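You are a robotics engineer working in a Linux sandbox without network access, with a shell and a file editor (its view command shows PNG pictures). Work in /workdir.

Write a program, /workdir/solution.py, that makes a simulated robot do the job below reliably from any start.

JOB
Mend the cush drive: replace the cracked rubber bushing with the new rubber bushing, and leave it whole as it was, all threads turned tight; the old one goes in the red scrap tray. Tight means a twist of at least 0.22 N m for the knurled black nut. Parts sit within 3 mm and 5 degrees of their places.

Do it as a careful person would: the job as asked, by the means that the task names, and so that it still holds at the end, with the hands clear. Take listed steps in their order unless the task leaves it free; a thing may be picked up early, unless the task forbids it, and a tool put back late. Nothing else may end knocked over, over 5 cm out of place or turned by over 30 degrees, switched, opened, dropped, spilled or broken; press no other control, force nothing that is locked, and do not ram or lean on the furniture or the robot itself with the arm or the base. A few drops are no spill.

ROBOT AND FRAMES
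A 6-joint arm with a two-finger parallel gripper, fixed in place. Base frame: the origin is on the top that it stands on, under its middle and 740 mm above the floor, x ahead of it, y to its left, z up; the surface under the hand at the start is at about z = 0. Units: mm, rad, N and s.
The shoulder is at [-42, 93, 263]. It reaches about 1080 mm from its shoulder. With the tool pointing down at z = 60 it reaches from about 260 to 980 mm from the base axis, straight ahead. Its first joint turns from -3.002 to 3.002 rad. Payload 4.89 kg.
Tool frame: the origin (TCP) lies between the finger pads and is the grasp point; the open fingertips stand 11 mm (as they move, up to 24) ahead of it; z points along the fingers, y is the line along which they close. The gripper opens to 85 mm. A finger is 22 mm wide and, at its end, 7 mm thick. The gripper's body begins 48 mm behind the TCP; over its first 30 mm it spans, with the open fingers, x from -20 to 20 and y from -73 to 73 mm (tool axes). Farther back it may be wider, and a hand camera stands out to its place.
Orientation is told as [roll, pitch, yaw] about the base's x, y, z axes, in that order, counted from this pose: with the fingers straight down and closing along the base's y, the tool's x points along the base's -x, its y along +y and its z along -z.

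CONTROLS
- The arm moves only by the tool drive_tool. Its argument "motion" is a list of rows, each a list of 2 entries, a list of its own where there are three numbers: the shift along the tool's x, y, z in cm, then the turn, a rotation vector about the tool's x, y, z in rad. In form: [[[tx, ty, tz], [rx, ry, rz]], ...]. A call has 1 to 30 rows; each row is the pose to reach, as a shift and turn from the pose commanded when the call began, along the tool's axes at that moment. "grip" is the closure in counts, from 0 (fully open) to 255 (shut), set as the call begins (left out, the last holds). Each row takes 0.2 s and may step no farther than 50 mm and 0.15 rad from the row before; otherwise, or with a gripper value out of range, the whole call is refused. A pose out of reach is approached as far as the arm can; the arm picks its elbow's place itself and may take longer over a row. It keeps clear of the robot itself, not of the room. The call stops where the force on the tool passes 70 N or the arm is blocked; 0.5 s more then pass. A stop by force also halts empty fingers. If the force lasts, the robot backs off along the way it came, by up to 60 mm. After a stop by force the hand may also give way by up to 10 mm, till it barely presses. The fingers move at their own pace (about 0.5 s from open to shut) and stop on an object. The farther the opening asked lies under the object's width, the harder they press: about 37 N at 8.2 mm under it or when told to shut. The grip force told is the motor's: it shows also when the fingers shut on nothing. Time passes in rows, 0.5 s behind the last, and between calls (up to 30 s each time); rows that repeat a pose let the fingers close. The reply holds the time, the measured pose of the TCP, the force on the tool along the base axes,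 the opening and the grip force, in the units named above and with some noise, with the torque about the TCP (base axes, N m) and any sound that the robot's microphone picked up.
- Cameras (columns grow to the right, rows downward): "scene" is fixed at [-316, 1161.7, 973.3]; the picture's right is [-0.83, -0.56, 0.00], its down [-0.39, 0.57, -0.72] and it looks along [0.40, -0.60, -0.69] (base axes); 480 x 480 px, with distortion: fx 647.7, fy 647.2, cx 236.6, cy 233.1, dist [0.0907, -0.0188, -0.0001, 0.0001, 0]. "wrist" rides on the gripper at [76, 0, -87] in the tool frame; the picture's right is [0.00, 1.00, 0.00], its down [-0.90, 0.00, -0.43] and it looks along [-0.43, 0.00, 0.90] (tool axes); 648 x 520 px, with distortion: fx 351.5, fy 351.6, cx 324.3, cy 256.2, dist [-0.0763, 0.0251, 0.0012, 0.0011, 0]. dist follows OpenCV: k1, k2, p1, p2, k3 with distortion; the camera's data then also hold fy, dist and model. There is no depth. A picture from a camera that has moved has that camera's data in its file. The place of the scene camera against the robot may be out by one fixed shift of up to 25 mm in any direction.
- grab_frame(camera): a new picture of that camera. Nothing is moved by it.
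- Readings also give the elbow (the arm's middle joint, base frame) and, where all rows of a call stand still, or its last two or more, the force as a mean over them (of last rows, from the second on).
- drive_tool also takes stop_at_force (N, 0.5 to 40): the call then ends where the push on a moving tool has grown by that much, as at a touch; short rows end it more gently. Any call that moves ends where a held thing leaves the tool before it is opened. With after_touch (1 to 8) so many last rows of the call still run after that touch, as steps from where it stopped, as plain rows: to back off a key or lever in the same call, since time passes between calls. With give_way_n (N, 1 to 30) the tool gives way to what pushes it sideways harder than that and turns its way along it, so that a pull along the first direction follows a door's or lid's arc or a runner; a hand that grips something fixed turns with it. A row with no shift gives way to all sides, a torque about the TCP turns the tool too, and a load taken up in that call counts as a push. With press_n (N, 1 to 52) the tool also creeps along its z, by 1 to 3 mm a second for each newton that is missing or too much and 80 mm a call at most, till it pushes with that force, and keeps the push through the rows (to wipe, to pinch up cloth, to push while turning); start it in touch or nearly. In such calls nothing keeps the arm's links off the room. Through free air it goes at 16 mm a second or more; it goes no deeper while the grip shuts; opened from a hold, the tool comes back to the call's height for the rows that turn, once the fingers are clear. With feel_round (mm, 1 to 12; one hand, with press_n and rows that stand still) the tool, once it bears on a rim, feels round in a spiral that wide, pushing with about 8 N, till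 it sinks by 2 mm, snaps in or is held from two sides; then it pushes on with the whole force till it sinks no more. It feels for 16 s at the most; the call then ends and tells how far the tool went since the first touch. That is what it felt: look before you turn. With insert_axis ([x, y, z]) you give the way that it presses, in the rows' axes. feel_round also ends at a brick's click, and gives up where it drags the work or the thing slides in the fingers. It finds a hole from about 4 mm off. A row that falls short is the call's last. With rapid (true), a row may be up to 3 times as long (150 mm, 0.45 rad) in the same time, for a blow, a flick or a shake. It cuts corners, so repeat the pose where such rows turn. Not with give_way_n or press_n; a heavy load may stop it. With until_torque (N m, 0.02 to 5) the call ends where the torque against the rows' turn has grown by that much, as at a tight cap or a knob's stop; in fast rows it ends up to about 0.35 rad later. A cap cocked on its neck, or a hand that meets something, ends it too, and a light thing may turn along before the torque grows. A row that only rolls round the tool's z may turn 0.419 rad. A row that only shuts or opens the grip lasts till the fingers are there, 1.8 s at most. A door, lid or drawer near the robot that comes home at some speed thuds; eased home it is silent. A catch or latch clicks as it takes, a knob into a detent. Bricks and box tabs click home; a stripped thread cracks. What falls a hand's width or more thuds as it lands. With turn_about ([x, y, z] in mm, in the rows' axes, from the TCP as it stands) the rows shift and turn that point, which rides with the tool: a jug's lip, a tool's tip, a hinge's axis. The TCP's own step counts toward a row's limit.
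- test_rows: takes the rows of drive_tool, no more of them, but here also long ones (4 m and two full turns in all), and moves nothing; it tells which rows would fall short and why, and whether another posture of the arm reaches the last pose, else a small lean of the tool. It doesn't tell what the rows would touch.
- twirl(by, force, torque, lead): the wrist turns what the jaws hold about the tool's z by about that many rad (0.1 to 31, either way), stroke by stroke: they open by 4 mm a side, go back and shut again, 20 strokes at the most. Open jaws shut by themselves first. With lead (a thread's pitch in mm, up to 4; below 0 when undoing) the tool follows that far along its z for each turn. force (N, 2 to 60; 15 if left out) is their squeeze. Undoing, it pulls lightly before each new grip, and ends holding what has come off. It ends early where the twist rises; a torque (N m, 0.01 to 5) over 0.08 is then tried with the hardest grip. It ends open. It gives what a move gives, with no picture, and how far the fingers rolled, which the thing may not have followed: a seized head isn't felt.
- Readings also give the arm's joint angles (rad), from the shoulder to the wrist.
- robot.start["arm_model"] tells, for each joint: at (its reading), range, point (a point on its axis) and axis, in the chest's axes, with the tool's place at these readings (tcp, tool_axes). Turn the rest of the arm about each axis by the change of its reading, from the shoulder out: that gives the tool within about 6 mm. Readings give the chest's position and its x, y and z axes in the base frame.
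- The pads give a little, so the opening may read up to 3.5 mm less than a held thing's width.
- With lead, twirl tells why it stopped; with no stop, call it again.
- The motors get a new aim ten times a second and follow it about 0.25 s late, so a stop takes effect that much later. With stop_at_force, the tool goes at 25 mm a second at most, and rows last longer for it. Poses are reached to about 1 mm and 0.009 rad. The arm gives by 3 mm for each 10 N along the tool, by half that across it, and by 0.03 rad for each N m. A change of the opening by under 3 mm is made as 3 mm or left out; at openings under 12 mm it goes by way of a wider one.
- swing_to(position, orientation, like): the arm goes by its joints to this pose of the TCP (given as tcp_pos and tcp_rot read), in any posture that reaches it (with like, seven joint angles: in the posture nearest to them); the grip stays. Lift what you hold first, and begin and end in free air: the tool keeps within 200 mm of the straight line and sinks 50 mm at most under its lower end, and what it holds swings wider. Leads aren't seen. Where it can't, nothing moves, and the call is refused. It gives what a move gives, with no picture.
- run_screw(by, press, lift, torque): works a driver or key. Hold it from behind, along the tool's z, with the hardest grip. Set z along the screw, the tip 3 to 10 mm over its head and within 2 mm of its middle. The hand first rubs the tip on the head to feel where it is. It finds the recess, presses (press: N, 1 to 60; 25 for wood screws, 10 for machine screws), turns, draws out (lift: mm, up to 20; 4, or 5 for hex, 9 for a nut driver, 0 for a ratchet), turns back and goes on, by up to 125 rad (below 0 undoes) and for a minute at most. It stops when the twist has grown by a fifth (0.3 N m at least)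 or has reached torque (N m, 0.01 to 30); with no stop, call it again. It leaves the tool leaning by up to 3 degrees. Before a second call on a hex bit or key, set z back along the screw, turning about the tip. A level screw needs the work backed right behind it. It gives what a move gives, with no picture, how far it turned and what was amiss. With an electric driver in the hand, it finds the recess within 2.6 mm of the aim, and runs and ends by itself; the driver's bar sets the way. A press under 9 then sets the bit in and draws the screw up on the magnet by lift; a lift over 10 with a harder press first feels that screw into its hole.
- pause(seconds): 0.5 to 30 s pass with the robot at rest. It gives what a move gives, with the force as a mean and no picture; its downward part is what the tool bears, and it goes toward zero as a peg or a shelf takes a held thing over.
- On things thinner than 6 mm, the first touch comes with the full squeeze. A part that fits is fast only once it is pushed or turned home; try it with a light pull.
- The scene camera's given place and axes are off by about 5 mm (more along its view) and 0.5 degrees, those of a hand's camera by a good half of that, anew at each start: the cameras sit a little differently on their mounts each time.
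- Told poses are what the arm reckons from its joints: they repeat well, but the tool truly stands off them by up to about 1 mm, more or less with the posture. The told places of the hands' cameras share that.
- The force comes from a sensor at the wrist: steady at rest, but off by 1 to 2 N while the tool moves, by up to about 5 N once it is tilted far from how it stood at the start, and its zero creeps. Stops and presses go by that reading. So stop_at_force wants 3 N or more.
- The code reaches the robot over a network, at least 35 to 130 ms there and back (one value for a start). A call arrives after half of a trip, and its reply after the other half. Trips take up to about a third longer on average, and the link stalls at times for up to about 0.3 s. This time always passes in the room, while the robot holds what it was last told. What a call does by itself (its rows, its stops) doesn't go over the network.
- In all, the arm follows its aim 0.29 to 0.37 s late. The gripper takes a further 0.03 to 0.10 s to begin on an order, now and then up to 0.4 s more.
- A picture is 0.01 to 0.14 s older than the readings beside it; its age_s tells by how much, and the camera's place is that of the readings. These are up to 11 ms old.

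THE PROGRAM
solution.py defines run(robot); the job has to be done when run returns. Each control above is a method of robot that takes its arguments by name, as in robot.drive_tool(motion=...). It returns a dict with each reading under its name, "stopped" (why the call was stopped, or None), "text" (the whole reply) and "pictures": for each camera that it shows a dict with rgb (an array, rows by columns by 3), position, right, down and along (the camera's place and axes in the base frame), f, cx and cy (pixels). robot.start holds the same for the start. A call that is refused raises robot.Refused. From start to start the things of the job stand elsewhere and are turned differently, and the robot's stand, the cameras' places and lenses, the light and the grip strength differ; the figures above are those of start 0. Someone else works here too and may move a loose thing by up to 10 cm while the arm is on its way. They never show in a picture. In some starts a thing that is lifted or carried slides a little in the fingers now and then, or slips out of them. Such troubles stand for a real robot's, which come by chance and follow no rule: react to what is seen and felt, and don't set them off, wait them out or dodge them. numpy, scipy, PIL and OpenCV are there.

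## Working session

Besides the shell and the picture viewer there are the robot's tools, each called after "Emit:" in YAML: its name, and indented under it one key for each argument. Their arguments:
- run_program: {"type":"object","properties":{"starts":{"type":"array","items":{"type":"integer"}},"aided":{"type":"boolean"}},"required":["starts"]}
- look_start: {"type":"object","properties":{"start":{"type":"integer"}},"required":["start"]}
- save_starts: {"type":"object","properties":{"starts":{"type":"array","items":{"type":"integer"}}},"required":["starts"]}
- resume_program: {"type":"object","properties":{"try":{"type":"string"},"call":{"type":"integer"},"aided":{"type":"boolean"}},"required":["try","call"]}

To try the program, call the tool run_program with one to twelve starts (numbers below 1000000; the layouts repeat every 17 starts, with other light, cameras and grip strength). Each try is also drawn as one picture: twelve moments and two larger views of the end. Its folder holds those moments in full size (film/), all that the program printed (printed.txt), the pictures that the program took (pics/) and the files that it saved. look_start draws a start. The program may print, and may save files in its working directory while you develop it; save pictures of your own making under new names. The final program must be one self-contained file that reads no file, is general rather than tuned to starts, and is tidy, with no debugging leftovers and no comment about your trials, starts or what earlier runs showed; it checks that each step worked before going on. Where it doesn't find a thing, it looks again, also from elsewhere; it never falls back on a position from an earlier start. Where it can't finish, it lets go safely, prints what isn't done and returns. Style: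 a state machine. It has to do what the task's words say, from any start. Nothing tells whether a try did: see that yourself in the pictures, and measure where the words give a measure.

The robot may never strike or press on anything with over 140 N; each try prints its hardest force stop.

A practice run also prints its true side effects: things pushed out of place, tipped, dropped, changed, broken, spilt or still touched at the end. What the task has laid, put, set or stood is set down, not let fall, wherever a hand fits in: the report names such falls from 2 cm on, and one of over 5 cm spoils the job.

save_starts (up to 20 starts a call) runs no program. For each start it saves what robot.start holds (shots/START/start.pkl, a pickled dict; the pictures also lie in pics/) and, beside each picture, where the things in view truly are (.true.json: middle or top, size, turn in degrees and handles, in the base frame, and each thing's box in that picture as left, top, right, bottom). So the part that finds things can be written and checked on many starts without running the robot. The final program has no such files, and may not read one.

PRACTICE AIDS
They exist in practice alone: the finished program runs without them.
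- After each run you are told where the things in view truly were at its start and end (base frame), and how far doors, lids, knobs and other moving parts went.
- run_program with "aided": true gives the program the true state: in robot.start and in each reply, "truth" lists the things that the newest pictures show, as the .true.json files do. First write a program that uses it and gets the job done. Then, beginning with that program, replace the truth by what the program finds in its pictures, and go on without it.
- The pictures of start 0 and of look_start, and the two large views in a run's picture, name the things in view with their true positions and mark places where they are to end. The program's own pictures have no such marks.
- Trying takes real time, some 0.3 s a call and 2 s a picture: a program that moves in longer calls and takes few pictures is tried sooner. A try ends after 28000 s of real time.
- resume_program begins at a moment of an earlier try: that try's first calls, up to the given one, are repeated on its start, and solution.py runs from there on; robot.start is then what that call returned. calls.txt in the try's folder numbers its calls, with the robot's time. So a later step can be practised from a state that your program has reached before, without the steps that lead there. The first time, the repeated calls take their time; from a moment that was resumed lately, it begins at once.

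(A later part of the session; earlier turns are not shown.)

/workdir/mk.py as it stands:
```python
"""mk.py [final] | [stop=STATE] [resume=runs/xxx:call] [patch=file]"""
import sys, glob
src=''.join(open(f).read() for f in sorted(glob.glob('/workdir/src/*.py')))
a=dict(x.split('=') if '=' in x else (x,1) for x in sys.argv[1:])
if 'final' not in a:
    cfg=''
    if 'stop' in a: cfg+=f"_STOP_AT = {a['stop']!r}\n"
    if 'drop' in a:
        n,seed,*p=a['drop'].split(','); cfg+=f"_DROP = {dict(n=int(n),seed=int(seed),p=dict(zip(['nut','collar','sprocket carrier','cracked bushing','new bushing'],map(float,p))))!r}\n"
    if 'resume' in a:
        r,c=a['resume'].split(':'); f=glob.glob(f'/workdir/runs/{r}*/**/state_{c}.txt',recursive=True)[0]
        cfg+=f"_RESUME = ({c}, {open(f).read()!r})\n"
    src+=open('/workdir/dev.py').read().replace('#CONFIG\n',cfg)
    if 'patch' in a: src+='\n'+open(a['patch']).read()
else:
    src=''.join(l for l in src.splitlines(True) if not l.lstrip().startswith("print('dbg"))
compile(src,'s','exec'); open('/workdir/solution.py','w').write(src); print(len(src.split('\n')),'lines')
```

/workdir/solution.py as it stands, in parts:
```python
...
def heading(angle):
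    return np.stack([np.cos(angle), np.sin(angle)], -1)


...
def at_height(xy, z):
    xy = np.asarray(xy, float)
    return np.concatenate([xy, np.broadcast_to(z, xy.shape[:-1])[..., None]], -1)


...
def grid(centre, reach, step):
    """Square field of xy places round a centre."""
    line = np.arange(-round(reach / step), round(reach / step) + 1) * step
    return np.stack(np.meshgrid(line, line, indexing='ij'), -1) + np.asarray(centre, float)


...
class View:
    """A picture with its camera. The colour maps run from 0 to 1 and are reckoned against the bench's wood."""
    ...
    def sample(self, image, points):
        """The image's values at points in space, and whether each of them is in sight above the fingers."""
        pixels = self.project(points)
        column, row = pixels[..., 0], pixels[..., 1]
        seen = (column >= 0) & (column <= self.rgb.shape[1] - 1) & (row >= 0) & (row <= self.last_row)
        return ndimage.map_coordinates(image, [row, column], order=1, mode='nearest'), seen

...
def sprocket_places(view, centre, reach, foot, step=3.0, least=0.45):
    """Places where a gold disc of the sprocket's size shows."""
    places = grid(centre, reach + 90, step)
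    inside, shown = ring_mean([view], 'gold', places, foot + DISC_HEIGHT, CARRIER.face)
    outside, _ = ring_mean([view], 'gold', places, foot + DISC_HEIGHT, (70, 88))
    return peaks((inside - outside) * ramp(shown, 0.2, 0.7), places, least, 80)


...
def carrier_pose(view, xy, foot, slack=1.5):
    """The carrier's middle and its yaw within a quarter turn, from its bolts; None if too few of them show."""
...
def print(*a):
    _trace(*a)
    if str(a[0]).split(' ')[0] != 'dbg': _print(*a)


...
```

View /workdir/runs/056_start208/film.png

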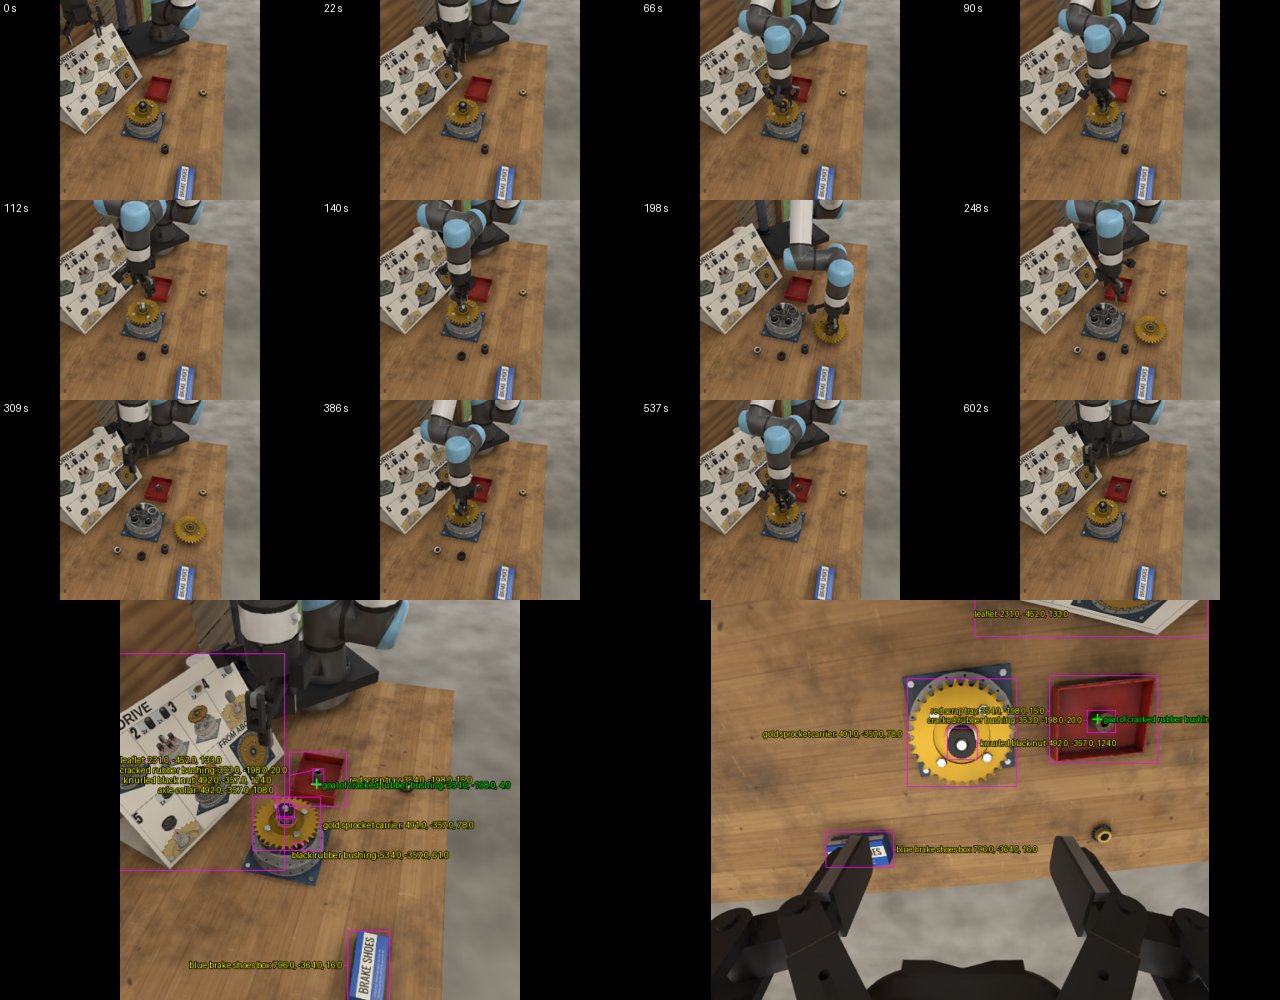

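```bash
cd /workdir && python3 mk.py final && awk 'length>120' solution.py; grep -n "dbg\|truth\|open(" solution.py; python3 -m pyflakes solution.py 2>&1 | head; python3 - <<'E'
import ast,re,collections
s=open('/workdir/solution.py').read()
t=ast.parse(s)
# unused locals
for f in ast.walk(t):
    if isinstance(f,ast.FunctionDef):
        st={n.id for n in ast.walk(f) if isinstance(n,ast.Name) and isinstance(n.ctx,ast.Store)}
        ld={n.id for n in ast.walk(f) if isinstance(n,ast.Name) and isinstance(n.ctx,ast.Load)}
        u=st-ld-{'_'}
        args={a.arg for a in f.args.args}-ld-{'self'}
        if u or args: print(f.name,u,args)
# names used once
names=collections.Counter(re.findall(r'[A-Za-z_]\w+',s))
defs=[n.name for n in ast.walk(t) if isinstance(n,(ast.FunctionDef,ast.ClassDef))]
defs+=[x.id for n in t.body if isinstance(n,ast.Assign) for x in ast.walk(n.targets[0]) if isinstance(x,ast.Name)]
print([d for d in defs if names[d]<2 and not names[d.upper()]])
attrs={n.attr for n in ast.walk(t) if isinstance(n,ast.Attribute) and isinstance(n.ctx,ast.Store)}
ld={n.attr for n in ast.walk(t) if isinstance(n,ast.Attribute) and isinstance(n.ctx,ast.Load)}
print(attrs-ld)
E
grep -n -i "start \|trial\|run [0-9]\|earlier\|was found\|seemed" solution.py | head
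```

```text
1665 lines
python3.13: No module named pyflakes
[]
{'change'}
272:        """Maps where a colour is new since an earlier picture from the same place, or lies within a body's outline."""
```

Emit:
run_program:
  starts: [212,213,214,215,216,217,218,219,220,221,222,223]

```text
start 212: the program ran to its end; ended at 649 s after 424 calls; force stops 0; side effects: none; picture: runs/057_start212/film.png
truly, at the start (base frame, mm): new rubber bushing middle [257.0, -360.0, 16.0], turned -82.0 degrees; black rubber bushing middle [463.0, -357.0, 61.0], turned 135.0 degrees; gold sprocket carrier middle [421.0, -357.0, 78.0], turned 135.0 degrees; axle collar middle [421.0, -357.0, 108.0], turned 135.0 degrees; knurled black nut middle [421.0, -357.0, 124.0], turned 135.0 degrees; red scrap tray inside top [283.0, -198.0, 4.0], turned 135.0 degrees; leaflet middle [139.0, -546.0, 133.0], turned 148.0 degrees; red scrap tray middle [283.0, -198.0, 15.0], turned 135.0 degrees; blue brake shoes box middle [725.0, -364.0, 16.0], turned 137.0 degrees
truly, at the end (base frame, mm): black rubber bushing middle [463.0, -357.0, 61.0], turned 135.0 degrees; gold sprocket carrier middle [421.0, -357.0, 78.0], turned 135.0 degrees; axle collar middle [421.0, -357.0, 108.0], turned 165.0 degrees; knurled black nut middle [421.0, -357.0, 124.0], turned -113.0 degrees; cracked rubber bushing middle [282.0, -198.0, 20.0], turned 135.0 degrees; red scrap tray inside top [283.0, -198.0, 4.0], turned 135.0 degrees; red scrap tray middle [283.0, -198.0, 15.0], turned 135.0 degrees; leaflet middle [139.0, -546.0, 133.0], turned 148.0 degrees; blue brake shoes box middle [725.0, -364.0, 16.0], turned 137.0 degrees
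FIT (sprocket carrier): the part slipped out of the fingers
FIT (collar): the part slipped out of the fingers
TAKE_ASLANT (collar): the part slipped out of the fingers
The cush drive is mended.

start 213: the program ran to its end; ended at 565 s after 358 calls; force stops 0; side effects: none; picture: runs/057_start213/film.png
truly, at the start (base frame, mm): new rubber bushing middle [561.0, -194.0, 16.0], turned 79.0 degrees; gold sprocket carrier middle [534.0, -315.0, 78.0], turned -45.0 degrees; axle collar middle [534.0, -315.0, 108.0], turned -45.0 degrees; knurled black nut middle [534.0, -315.0, 124.0], turned -45.0 degrees; cracked rubber bushing middle [534.0, -357.0, 61.0], turned -45.0 degrees; red scrap tray inside top [672.0, -474.0, 4.0], turned -45.0 degrees; leaflet middle [812.0, -148.0, 133.0], turned -62.0 degrees
truly, at the end (base frame, mm): new rubber bushing middle [534.0, -356.0, 61.0], turned -75.0 degrees; gold sprocket carrier middle [534.0, -315.0, 78.0], turned -45.0 degrees; axle collar middle [534.0, -315.0, 108.0], turned -30.0 degrees; knurled black nut middle [534.0, -315.0, 124.0], turned 128.0 degrees; cracked rubber bushing middle [673.0, -474.0, 20.0], turned -45.0 degrees; red scrap tray inside top [672.0, -474.0, 4.0], turned -45.0 degrees; red scrap tray middle [672.0, -474.0, 15.0], turned -45.0 degrees; leaflet middle [812.0, -148.0, 133.0], turned -62.0 degrees; blue brake shoes box middle [230.0, -308.0, 16.0], turned -43.0 degrees
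PARK (nut): the part slipped out of the fingers
PICK_UP (new bushing): it has been moved
The cush drive is mended.

start 214: the program ran to its end; ended at 526 s after 324 calls; force stops 0; side effects: none; picture: runs/057_start214/film.png
truly, at the start (base frame, mm): new rubber bushing middle [893.0, -121.0, 16.0], turned -179.0 degrees; black rubber bushing middle [630.0, -25.0, 61.0], turned 180.0 degrees; gold sprocket carrier middle [600.0, -55.0, 78.0], turned 180.0 degrees; axle collar middle [600.0, -55.0, 108.0], turned 180.0 degrees; knurled black nut middle [600.0, -55.0, 124.0], turned 180.0 degrees; red scrap tray inside top [390.0, -40.0, 4.0], turned 180.0 degrees; red scrap tray middle [390.0, -40.0, 15.0], turned 180.0 degrees
truly, at the end (base frame, mm): black rubber bushing middle [630.0, -26.0, 61.0], turned 180.0 degrees; gold sprocket carrier middle [600.0, -56.0, 78.0], turned 180.0 degrees; axle collar middle [600.0, -55.0, 108.0], turned -167.0 degrees; knurled black nut middle [600.0, -55.0, 124.0], turned -32.0 degrees; cracked rubber bushing middle [389.0, -41.0, 20.0], turned 180.0 degrees; red scrap tray inside top [390.0, -40.0, 4.0], turned 180.0 degrees; leaflet middle [660.0, -318.0, 133.0], turned 174.0 degrees; red scrap tray middle [390.0, -40.0, 15.0], turned 180.0 degrees; blue brake shoes box middle [820.0, 155.0, 16.0], turned -178.0 degrees
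The cush drive is mended.

start 215: the program ran to its end; ended at 644 s after 420 calls; force stops 0; side effects: none; picture: runs/057_start215/film.png
truly, at the start (base frame, mm): new rubber bushing middle [745.0, 52.0, 16.0], turned -122.0 degrees; black rubber bushing middle [630.0, 125.0, 61.0], turned 180.0 degrees; gold sprocket carrier middle [600.0, 95.0, 78.0], turned 180.0 degrees; axle collar middle [600.0, 95.0, 108.0], turned 180.0 degrees; knurled black nut middle [600.0, 95.0, 124.0], turned 180.0 degrees; red scrap tray inside top [390.0, 110.0, 4.0], turned 180.0 degrees; small yellow marked gear middle [360.0, 325.0, 9.0], turned 174.0 degrees
truly, at the end (base frame, mm): black rubber bushing middle [630.0, 125.0, 61.0], turned 180.0 degrees; gold sprocket carrier middle [600.0, 95.0, 78.0], turned -180.0 degrees; axle collar middle [600.0, 95.0, 108.0], turned -169.0 degrees; knurled black nut middle [600.0, 95.0, 124.0], turned -27.0 degrees; cracked rubber bushing middle [396.0, 113.0, 18.0], turned -60.0 degrees; red scrap tray inside top [390.0, 110.0, 4.0], turned 180.0 degrees; leaflet middle [689.0, -173.0, 133.0], turned -165.0 degrees; red scrap tray middle [390.0, 110.0, 15.0], turned 180.0 degrees; blue brake shoes box middle [820.0, 305.0, 16.0], turned -178.0 degrees
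SCRAP (cracked bushing): the part slipped out of the fingers
FISH_OUT (cracked bushing): the part slipped out of the fingers
FIT (collar): the part slipped out of the fingers
The cush drive is mended.

start 216: the program ran to its end; ended at 578 s after 376 calls; force stops 0; side effects: none; picture: runs/057_start216/film.png
truly, at the start (base frame, mm): new rubber bushing middle [645.0, -273.0, 16.0], turned 76.0 degrees; black rubber bushing middle [534.0, -357.0, 61.0], turned 135.0 degrees; gold sprocket carrier middle [492.0, -357.0, 78.0], turned 135.0 degrees; axle collar middle [492.0, -357.0, 108.0], turned 135.0 degrees; knurled black nut middle [492.0, -357.0, 124.0], turned 135.0 degrees; cracked rubber bushing middle [492.0, -315.0, 61.0], turned 135.0 degrees; red scrap tray inside top [354.0, -198.0, 4.0], turned 135.0 degrees; small yellow marked gear middle [484.0, -25.0, 9.0], turned 130.0 degrees; red scrap tray middle [354.0, -198.0, 15.0], turned 135.0 degrees
truly, at the end (base frame, mm): black rubber bushing middle [533.0, -357.0, 61.0], turned 135.0 degrees; gold sprocket carrier middle [491.0, -357.0, 78.0], turned -135.0 degrees; axle collar middle [492.0, -357.0, 108.0], turned 138.0 degrees; knurled black nut middle [492.0, -357.0, 124.0], turned -56.0 degrees; cracked rubber bushing middle [352.0, -198.0, 20.0], turned 140.0 degrees; red scrap tray inside top [354.0, -198.0, 4.0], turned 135.0 degrees; leaflet middle [312.0, -566.0, 133.0], turned 118.0 degrees; red scrap tray middle [354.0, -198.0, 15.0], turned 135.0 degrees; blue brake shoes box middle [796.0, -364.0, 16.0], turned 137.0 degrees
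PARK (sprocket carrier): the part slipped out of the fingers
The cush drive is mended.

start 217: the program ran to its end; ended at 507 s after 330 calls; force stops 0; side effects: none; picture: runs/057_start217/film.png
truly, at the start (base frame, mm): new rubber bushing middle [291.0, 696.0, 16.0], turned -148.0 degrees; black rubber bushing middle [125.0, 630.0, 61.0], turned -90.0 degrees; gold sprocket carrier middle [155.0, 600.0, 78.0], turned -90.0 degrees; axle collar middle [155.0, 600.0, 108.0], turned -90.0 degrees; knurled black nut middle [155.0, 600.0, 124.0], turned -90.0 degrees; cracked rubber bushing middle [125.0, 570.0, 61.0], turned -90.0 degrees; red scrap tray inside top [140.0, 390.0, 4.0], turned -90.0 degrees; blue brake shoes box middle [-55.0, 820.0, 16.0], turned -88.0 degrees; small yellow marked gear middle [-75.0, 360.0, 9.0], turned -96.0 degrees
truly, at the end (base frame, mm): black rubber bushing middle [125.0, 630.0, 61.0], turned -90.0 degrees; gold sprocket carrier middle [155.0, 600.0, 78.0], turned -90.0 degrees; axle collar middle [155.0, 600.0, 108.0], turned -92.0 degrees; knurled black nut middle [155.0, 600.0, 124.0], turned 63.0 degrees; cracked rubber bushing middle [139.0, 390.0, 20.0], turned -90.0 degrees; red scrap tray inside top [140.0, 390.0, 4.0], turned -90.0 degrees; red scrap tray middle [140.0, 390.0, 15.0], turned -90.0 degrees; leaflet middle [487.0, 698.0, 133.0], turned -101.0 degrees; blue brake shoes box middle [-55.0, 820.0, 16.0], turned -88.0 degrees
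The cush drive is mended.

start 218: the program ran to its end; ended at 598 s after 385 calls; force stops 0; side effects: none; picture: runs/057_start218/film.png
truly, at the start (base frame, mm): new rubber bushing middle [348.0, 360.0, 16.0], turned 40.0 degrees; black rubber bushing middle [357.0, 533.0, 61.0], turned -135.0 degrees; gold sprocket carrier middle [357.0, 491.0, 78.0], turned -135.0 degrees; axle collar middle [357.0, 491.0, 108.0], turned -135.0 degrees; knurled black nut middle [357.0, 491.0, 124.0], turned -135.0 degrees; cracked rubber bushing middle [315.0, 491.0, 61.0], turned -135.0 degrees; red scrap tray inside top [198.0, 354.0, 4.0], turned -135.0 degrees; small yellow marked gear middle [25.0, 484.0, 9.0], turned -140.0 degrees; red scrap tray middle [198.0, 354.0, 15.0], turned -135.0 degrees
truly, at the end (base frame, mm): black rubber bushing middle [357.0, 534.0, 61.0], turned -136.0 degrees; gold sprocket carrier middle [357.0, 492.0, 78.0], turned -134.0 degrees; axle collar middle [357.0, 492.0, 108.0], turned -135.0 degrees; knurled black nut middle [357.0, 491.0, 124.0], turned -70.0 degrees; cracked rubber bushing middle [187.0, 355.0, 18.0], turned 74.0 degrees; red scrap tray inside top [198.0, 354.0, 4.0], turned -135.0 degrees; leaflet middle [488.0, 238.0, 133.0], turned -144.0 degrees; red scrap tray middle [198.0, 354.0, 15.0], turned -135.0 degrees; blue brake shoes box middle [364.0, 795.0, 16.0], turned -133.0 degrees
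SCRAP (cracked bushing): the part slipped out of the fingers
FIT (sprocket carrier): the part slipped out of the fingers
The cush drive is mended.

start 219: the program ran to its end; ended at 520 s after 324 calls; force stops 0; side effects: none; picture: runs/057_start219/film.png
truly, at the start (base frame, mm): new rubber bushing middle [733.0, -216.0, 16.0], turned -100.0 degrees; black rubber bushing middle [569.0, -322.0, 61.0], turned 135.0 degrees; gold sprocket carrier middle [527.0, -322.0, 78.0], turned 135.0 degrees; axle collar middle [527.0, -322.0, 108.0], turned 135.0 degrees; knurled black nut middle [527.0, -322.0, 124.0], turned 135.0 degrees; red scrap tray inside top [389.0, -163.0, 4.0], turned 135.0 degrees
truly, at the end (base frame, mm): black rubber bushing middle [569.0, -322.0, 61.0], turned 135.0 degrees; gold sprocket carrier middle [527.0, -322.0, 78.0], turned 135.0 degrees; axle collar middle [527.0, -322.0, 108.0], turned 135.0 degrees; knurled black nut middle [527.0, -322.0, 124.0], turned -56.0 degrees; cracked rubber bushing middle [388.0, -162.0, 20.0], turned 135.0 degrees; red scrap tray inside top [389.0, -163.0, 4.0], turned 135.0 degrees; red scrap tray middle [389.0, -163.0, 15.0], turned 135.0 degrees; leaflet middle [241.0, -437.0, 133.0], turned 128.0 degrees; blue brake shoes box middle [831.0, -329.0, 16.0], turned 137.0 degrees
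The cush drive is mended.

start 220: the program ran to its end; ended at 499 s after 324 calls; force stops 0; side effects: none; picture: runs/057_start220/film.png
truly, at the start (base frame, mm): new rubber bushing middle [207.0, 775.0, 16.0], turned -93.0 degrees; black rubber bushing middle [175.0, 580.0, 61.0], turned -90.0 degrees; gold sprocket carrier middle [205.0, 550.0, 78.0], turned -90.0 degrees; axle collar middle [205.0, 550.0, 108.0], turned -90.0 degrees; knurled black nut middle [205.0, 550.0, 124.0], turned -90.0 degrees; cracked rubber bushing middle [175.0, 520.0, 61.0], turned -90.0 degrees; red scrap tray inside top [190.0, 340.0, 4.0], turned -90.0 degrees
truly, at the end (base frame, mm): black rubber bushing middle [175.0, 580.0, 61.0], turned -90.0 degrees; gold sprocket carrier middle [205.0, 550.0, 78.0], turned -90.0 degrees; axle collar middle [205.0, 550.0, 108.0], turned -43.0 degrees; knurled black nut middle [205.0, 550.0, 124.0], turned 50.0 degrees; cracked rubber bushing middle [191.0, 340.0, 20.0], turned -90.0 degrees; red scrap tray inside top [190.0, 340.0, 4.0], turned -90.0 degrees; leaflet middle [423.0, 497.0, 133.0], turned -90.0 degrees; red scrap tray middle [190.0, 340.0, 15.0], turned -90.0 degrees; blue brake shoes box middle [-5.0, 770.0, 16.0], turned -88.0 degrees
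The cush drive is mended.

start 221: the program ran to its end; ended at 520 s after 322 calls; force stops 0; side effects: none; picture: runs/057_start221/film.png
truly, at the start (base frame, mm): new rubber bushing middle [278.0, 594.0, 16.0], turned -83.0 degrees; black rubber bushing middle [125.0, 630.0, 61.0], turned -90.0 degrees; gold sprocket carrier middle [155.0, 600.0, 78.0], turned -90.0 degrees; axle collar middle [155.0, 600.0, 108.0], turned -90.0 degrees; knurled black nut middle [155.0, 600.0, 124.0], turned -90.0 degrees; red scrap tray inside top [140.0, 390.0, 4.0], turned -90.0 degrees; leaflet middle [474.0, 552.0, 133.0], turned -81.0 degrees; red scrap tray middle [140.0, 390.0, 15.0], turned -90.0 degrees
truly, at the end (base frame, mm): black rubber bushing middle [125.0, 630.0, 61.0], turned -90.0 degrees; gold sprocket carrier middle [155.0, 600.0, 78.0], turned -90.0 degrees; axle collar middle [155.0, 600.0, 108.0], turned -96.0 degrees; knurled black nut middle [155.0, 600.0, 124.0], turned -67.0 degrees; cracked rubber bushing middle [142.0, 390.0, 20.0], turned -90.0 degrees; red scrap tray inside top [140.0, 390.0, 4.0], turned -90.0 degrees; red scrap tray middle [140.0, 390.0, 15.0], turned -90.0 degrees; leaflet middle [474.0, 552.0, 133.0], turned -81.0 degrees; blue brake shoes box middle [-55.0, 820.0, 16.0], turned -88.0 degrees
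PARK (collar): the part slipped out of the fingers
The cush drive is mended.

start 222: the program ran to its end; ended at 570 s after 354 calls; force stops 0; side effects: none; picture: runs/057_start222/film.png
truly, at the start (base frame, mm): new rubber bushing middle [671.0, -338.0, 16.0], turned 127.0 degrees; black rubber bushing middle [576.0, -315.0, 61.0], turned -45.0 degrees; black rubber bushing middle [492.0, -315.0, 61.0], turned -45.0 degrees; gold sprocket carrier middle [534.0, -315.0, 78.0], turned -45.0 degrees; axle collar middle [534.0, -315.0, 108.0], turned -45.0 degrees; knurled black nut middle [534.0, -315.0, 124.0], turned -45.0 degrees; cracked rubber bushing middle [534.0, -357.0, 61.0], turned -45.0 degrees; red scrap tray inside top [672.0, -474.0, 4.0], turned -45.0 degrees; blue brake shoes box middle [230.0, -308.0, 16.0], turned -43.0 degrees; small yellow marked gear middle [541.0, -647.0, 9.0], turned -50.0 degrees
truly, at the end (base frame, mm): new rubber bushing middle [534.0, -357.0, 61.0], turned 11.0 degrees; black rubber bushing middle [576.0, -315.0, 61.0], turned -45.0 degrees; gold sprocket carrier middle [534.0, -315.0, 78.0], turned -45.0 degrees; axle collar middle [534.0, -314.0, 108.0], turned -61.0 degrees; knurled black nut middle [534.0, -315.0, 124.0], turned 45.0 degrees; cracked rubber bushing middle [673.0, -473.0, 20.0], turned -45.0 degrees; red scrap tray inside top [672.0, -474.0, 4.0], turned -45.0 degrees; leaflet middle [737.0, -140.0, 133.0], turned -43.0 degrees; red scrap tray middle [672.0, -474.0, 15.0], turned -45.0 degrees; blue brake shoes box middle [230.0, -308.0, 16.0], turned -43.0 degrees
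PICK_UP (nut): it has been moved
The cush drive is mended.

start 223: the program ran to its end; ended at 555 s after 331 calls; force stops 0; side effects: none; picture: runs/057_start223/film.png
truly, at the start (base frame, mm): new rubber bushing middle [261.0, -476.0, 16.0], turned -167.0 degrees; black rubber bushing middle [350.0, -456.0, 61.0], turned -45.0 degrees; gold sprocket carrier middle [392.0, -456.0, 78.0], turned -45.0 degrees; axle collar middle [392.0, -456.0, 108.0], turned -45.0 degrees; knurled black nut middle [392.0, -456.0, 124.0], turned -45.0 degrees; red scrap tray inside top [530.0, -615.0, 4.0], turned -45.0 degrees; blue brake shoes box middle [88.0, -449.0, 16.0], turned -43.0 degrees; red scrap tray middle [530.0, -615.0, 15.0], turned -45.0 degrees; small yellow marked gear middle [400.0, -789.0, 9.0], turned -50.0 degrees
truly, at the end (base frame, mm): black rubber bushing middle [350.0, -456.0, 61.0], turned -45.0 degrees; gold sprocket carrier middle [393.0, -456.0, 78.0], turned -45.0 degrees; axle collar middle [392.0, -456.0, 108.0], turned -46.0 degrees; knurled black nut middle [392.0, -456.0, 124.0], turned 48.0 degrees; cracked rubber bushing middle [531.0, -616.0, 20.0], turned -45.0 degrees; red scrap tray inside top [530.0, -615.0, 4.0], turned -45.0 degrees; leaflet middle [642.0, -342.0, 133.0], turned -53.0 degrees; red scrap tray middle [530.0, -615.0, 15.0], turned -45.0 degrees; blue brake shoes box middle [88.0, -449.0, 16.0], turned -43.0 degrees
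The cush drive is mended.
```

View /workdir/runs/057_start216/film.png

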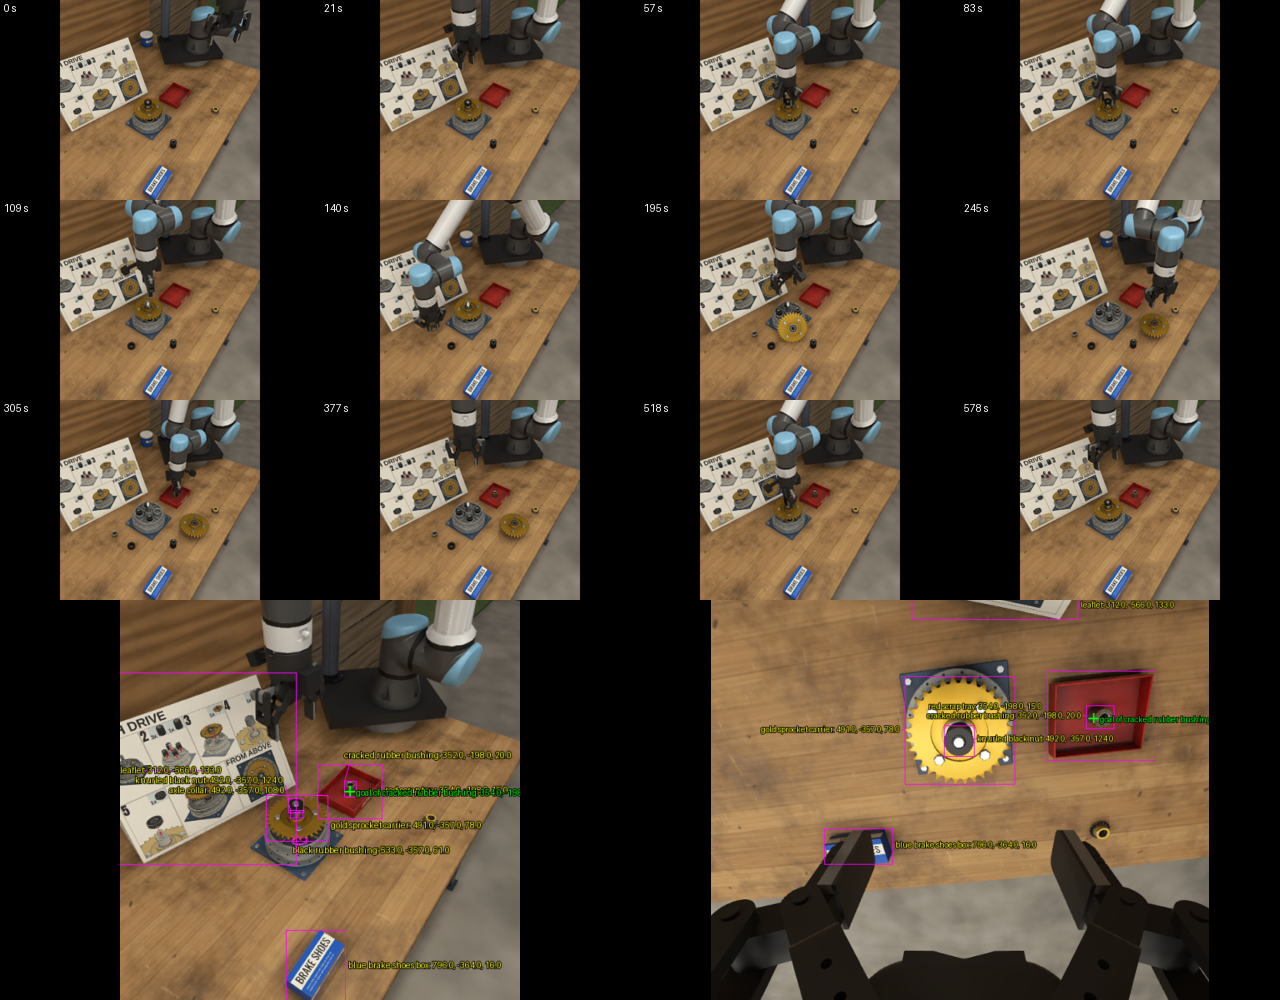

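View /workdir/runs/057_start215/film.png

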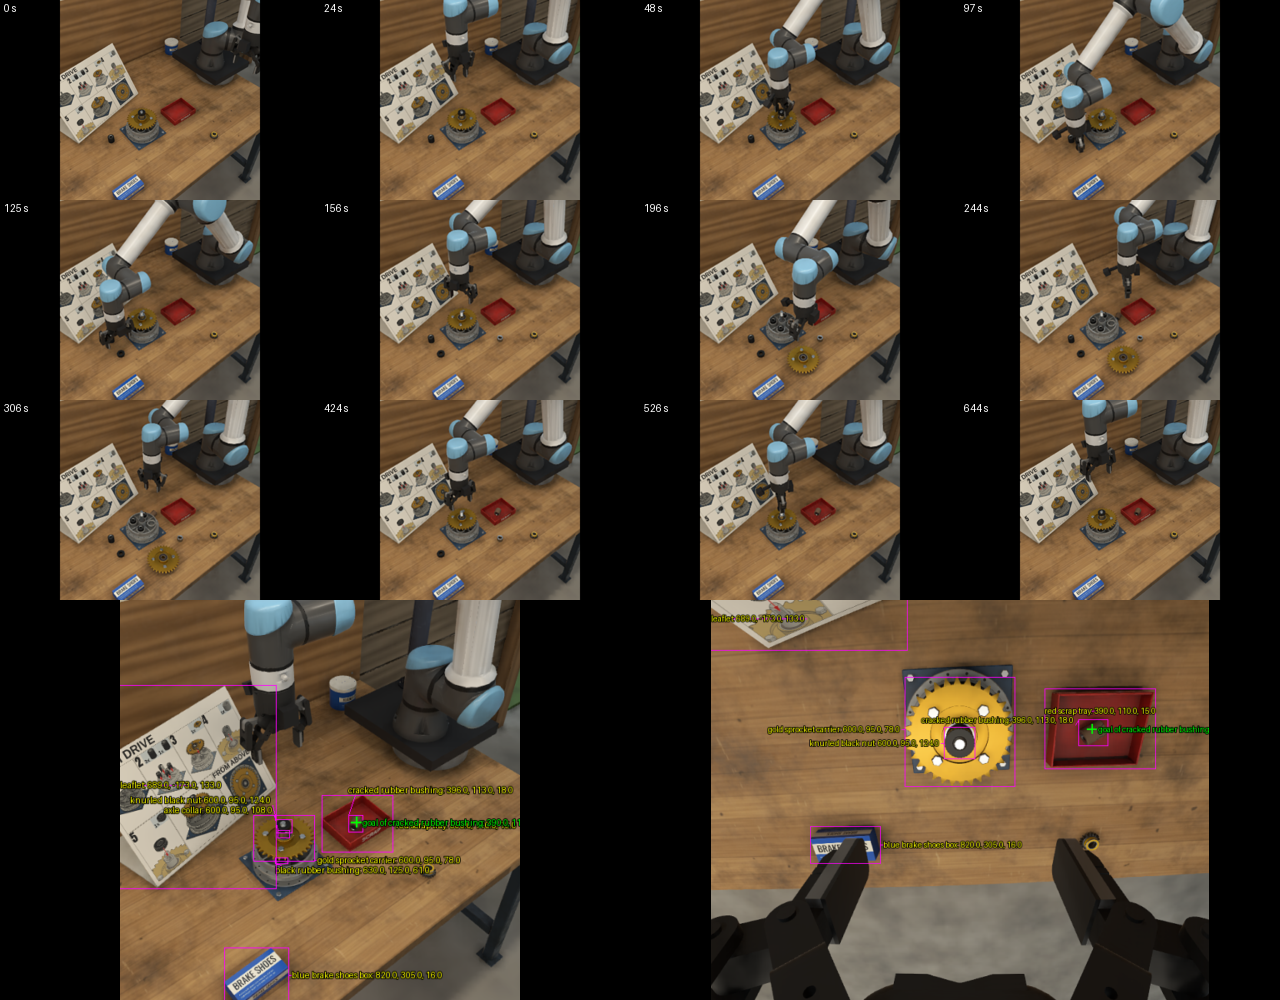

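```bash
cd /workdir && ls runs/057_start216 runs/057_start216/pics | head -30; sed -n 1,12p runs/057_start216/calls.txt | cut -c1-250; tail -22 runs/057_start216/calls.txt | cut -c1-250
```

```text
runs/057_start216:
calls.txt
film
film.png
pics
printed.txt
solution.py

runs/057_start216/pics:
000_scene.json
000_scene.png
000_wrist.json
000_wrist.png
002_wrist.json
002_wrist.png
007_wrist.json
007_wrist.png
009_wrist.json
009_wrist.png
012_wrist.json
012_wrist.png
015_wrist.json
015_wrist.png
018_wrist.json
018_wrist.png
020_wrist.json
020_wrist.png
074_wrist.json
074_wrist.png
076_wrist.json
1 2.5 s drive_tool
2 2.5 s grab_frame
3 3.7 s drive_tool
4 5.5 s drive_tool
5 7.0 s drive_tool
6 7.1 s grab_frame
7 9.1 s drive_tool
8 9.2 s grab_frame
9 11.3 s drive_tool
10 11.3 s grab_frame
11 12.8 s drive_tool
12 14.2 s drive_tool
355 554.3 s drive_tool
356 555.6 s drive_tool
357 556.9 s drive_tool
358 558.1 s drive_tool
359 559.4 s drive_tool
360 560.5 s drive_tool
361 561.7 s drive_tool
362 562.8 s drive_tool
363 565.3 s drive_tool
364 566.3 s drive_tool
365 566.4 s grab_frame
366 568.5 s drive_tool
367 568.5 s grab_frame
368 570.6 s drive_tool
369 570.7 s grab_frame
370 572.1 s drive_tool
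371 573.6 s drive_tool
372 573.7 s grab_frame
373 575.8 s drive_tool
374 575.8 s grab_frame
375 577.9 s drive_tool
376 577.9 s grab_frame
```

```bash
cd /workdir && cat > /tmp/teeth.py <<'E'
import sys, json, glob, numpy as np, cv2
from PIL import Image
sys.path.insert(0,'/workdir')
import solution as S
def load(p):
    j=json.load(open(p.replace('.png','.json'))); j['rgb']=np.array(Image.open(p).convert('RGB')); return S.View(j)
fs=sorted(glob.glob('/workdir/runs/057_start216/pics/*_wrist.png'))
tiles=[]
for p in fs[2:5]+fs[-6:-3]:
    v=load(p); xy=S.sprocket_places(v,(492,-357),20,57,1)[0]
    xy,yaw=S.carrier_pose(v,xy,57,4)
    a=np.linspace(0,2*np.pi,720,endpoint=False)
    g,_=v.sample(v.gold,S.at_height(xy+66*S.heading(a+yaw),57+37))
    F=np.fft.rfft(g); k=np.argmax(abs(F[10:60]))+10
    print(p[-13:],k,round(np.degrees(yaw),1),round(np.degrees(np.angle(F[k]))))
    P=S.at_height(S.grid(xy,78,0.4),57+37)
    tiles.append(np.stack([v.sample(v.rgb[...,c].astype(float),P)[0] for c in range(3)],-1))
Image.fromarray(np.vstack([np.hstack(tiles[:3]),np.hstack(tiles[3:])]).astype(np.uint8)).save('/workdir/view/teeth.png')
E
python3 /tmp/teeth.py
```

```text
Traceback (most recent call last):
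  File "/tmp/teeth.py", line 11, in <module>
    xy,yaw=S.carrier_pose(v,xy,57,4)
    ^^^^^^
TypeError: cannot unpack non-iterable NoneType object
```

View /workdir/view/teeth.png

```text
The path /workdir/view/teeth.png does not exist. Please provide a valid path.
```

```bash
cd /workdir && sed -i 's/xy,yaw=S.carrier_pose(v,xy,57,4)/xy,yaw=S.carrier_pose(v,xy,57,6) or (xy,S.find_bolts(v,xy,57)[0])/' /tmp/teeth.py && python3 /tmp/teeth.py
```

```text
007_wrist.png 32 45.1 5
009_wrist.png 32 44.9 -11
012_wrist.png 32 45.1 -2
412_wrist.png 32 44.7 6
414_wrist.png 32 44.4 -15
416_wrist.png 32 44.7 -6
```

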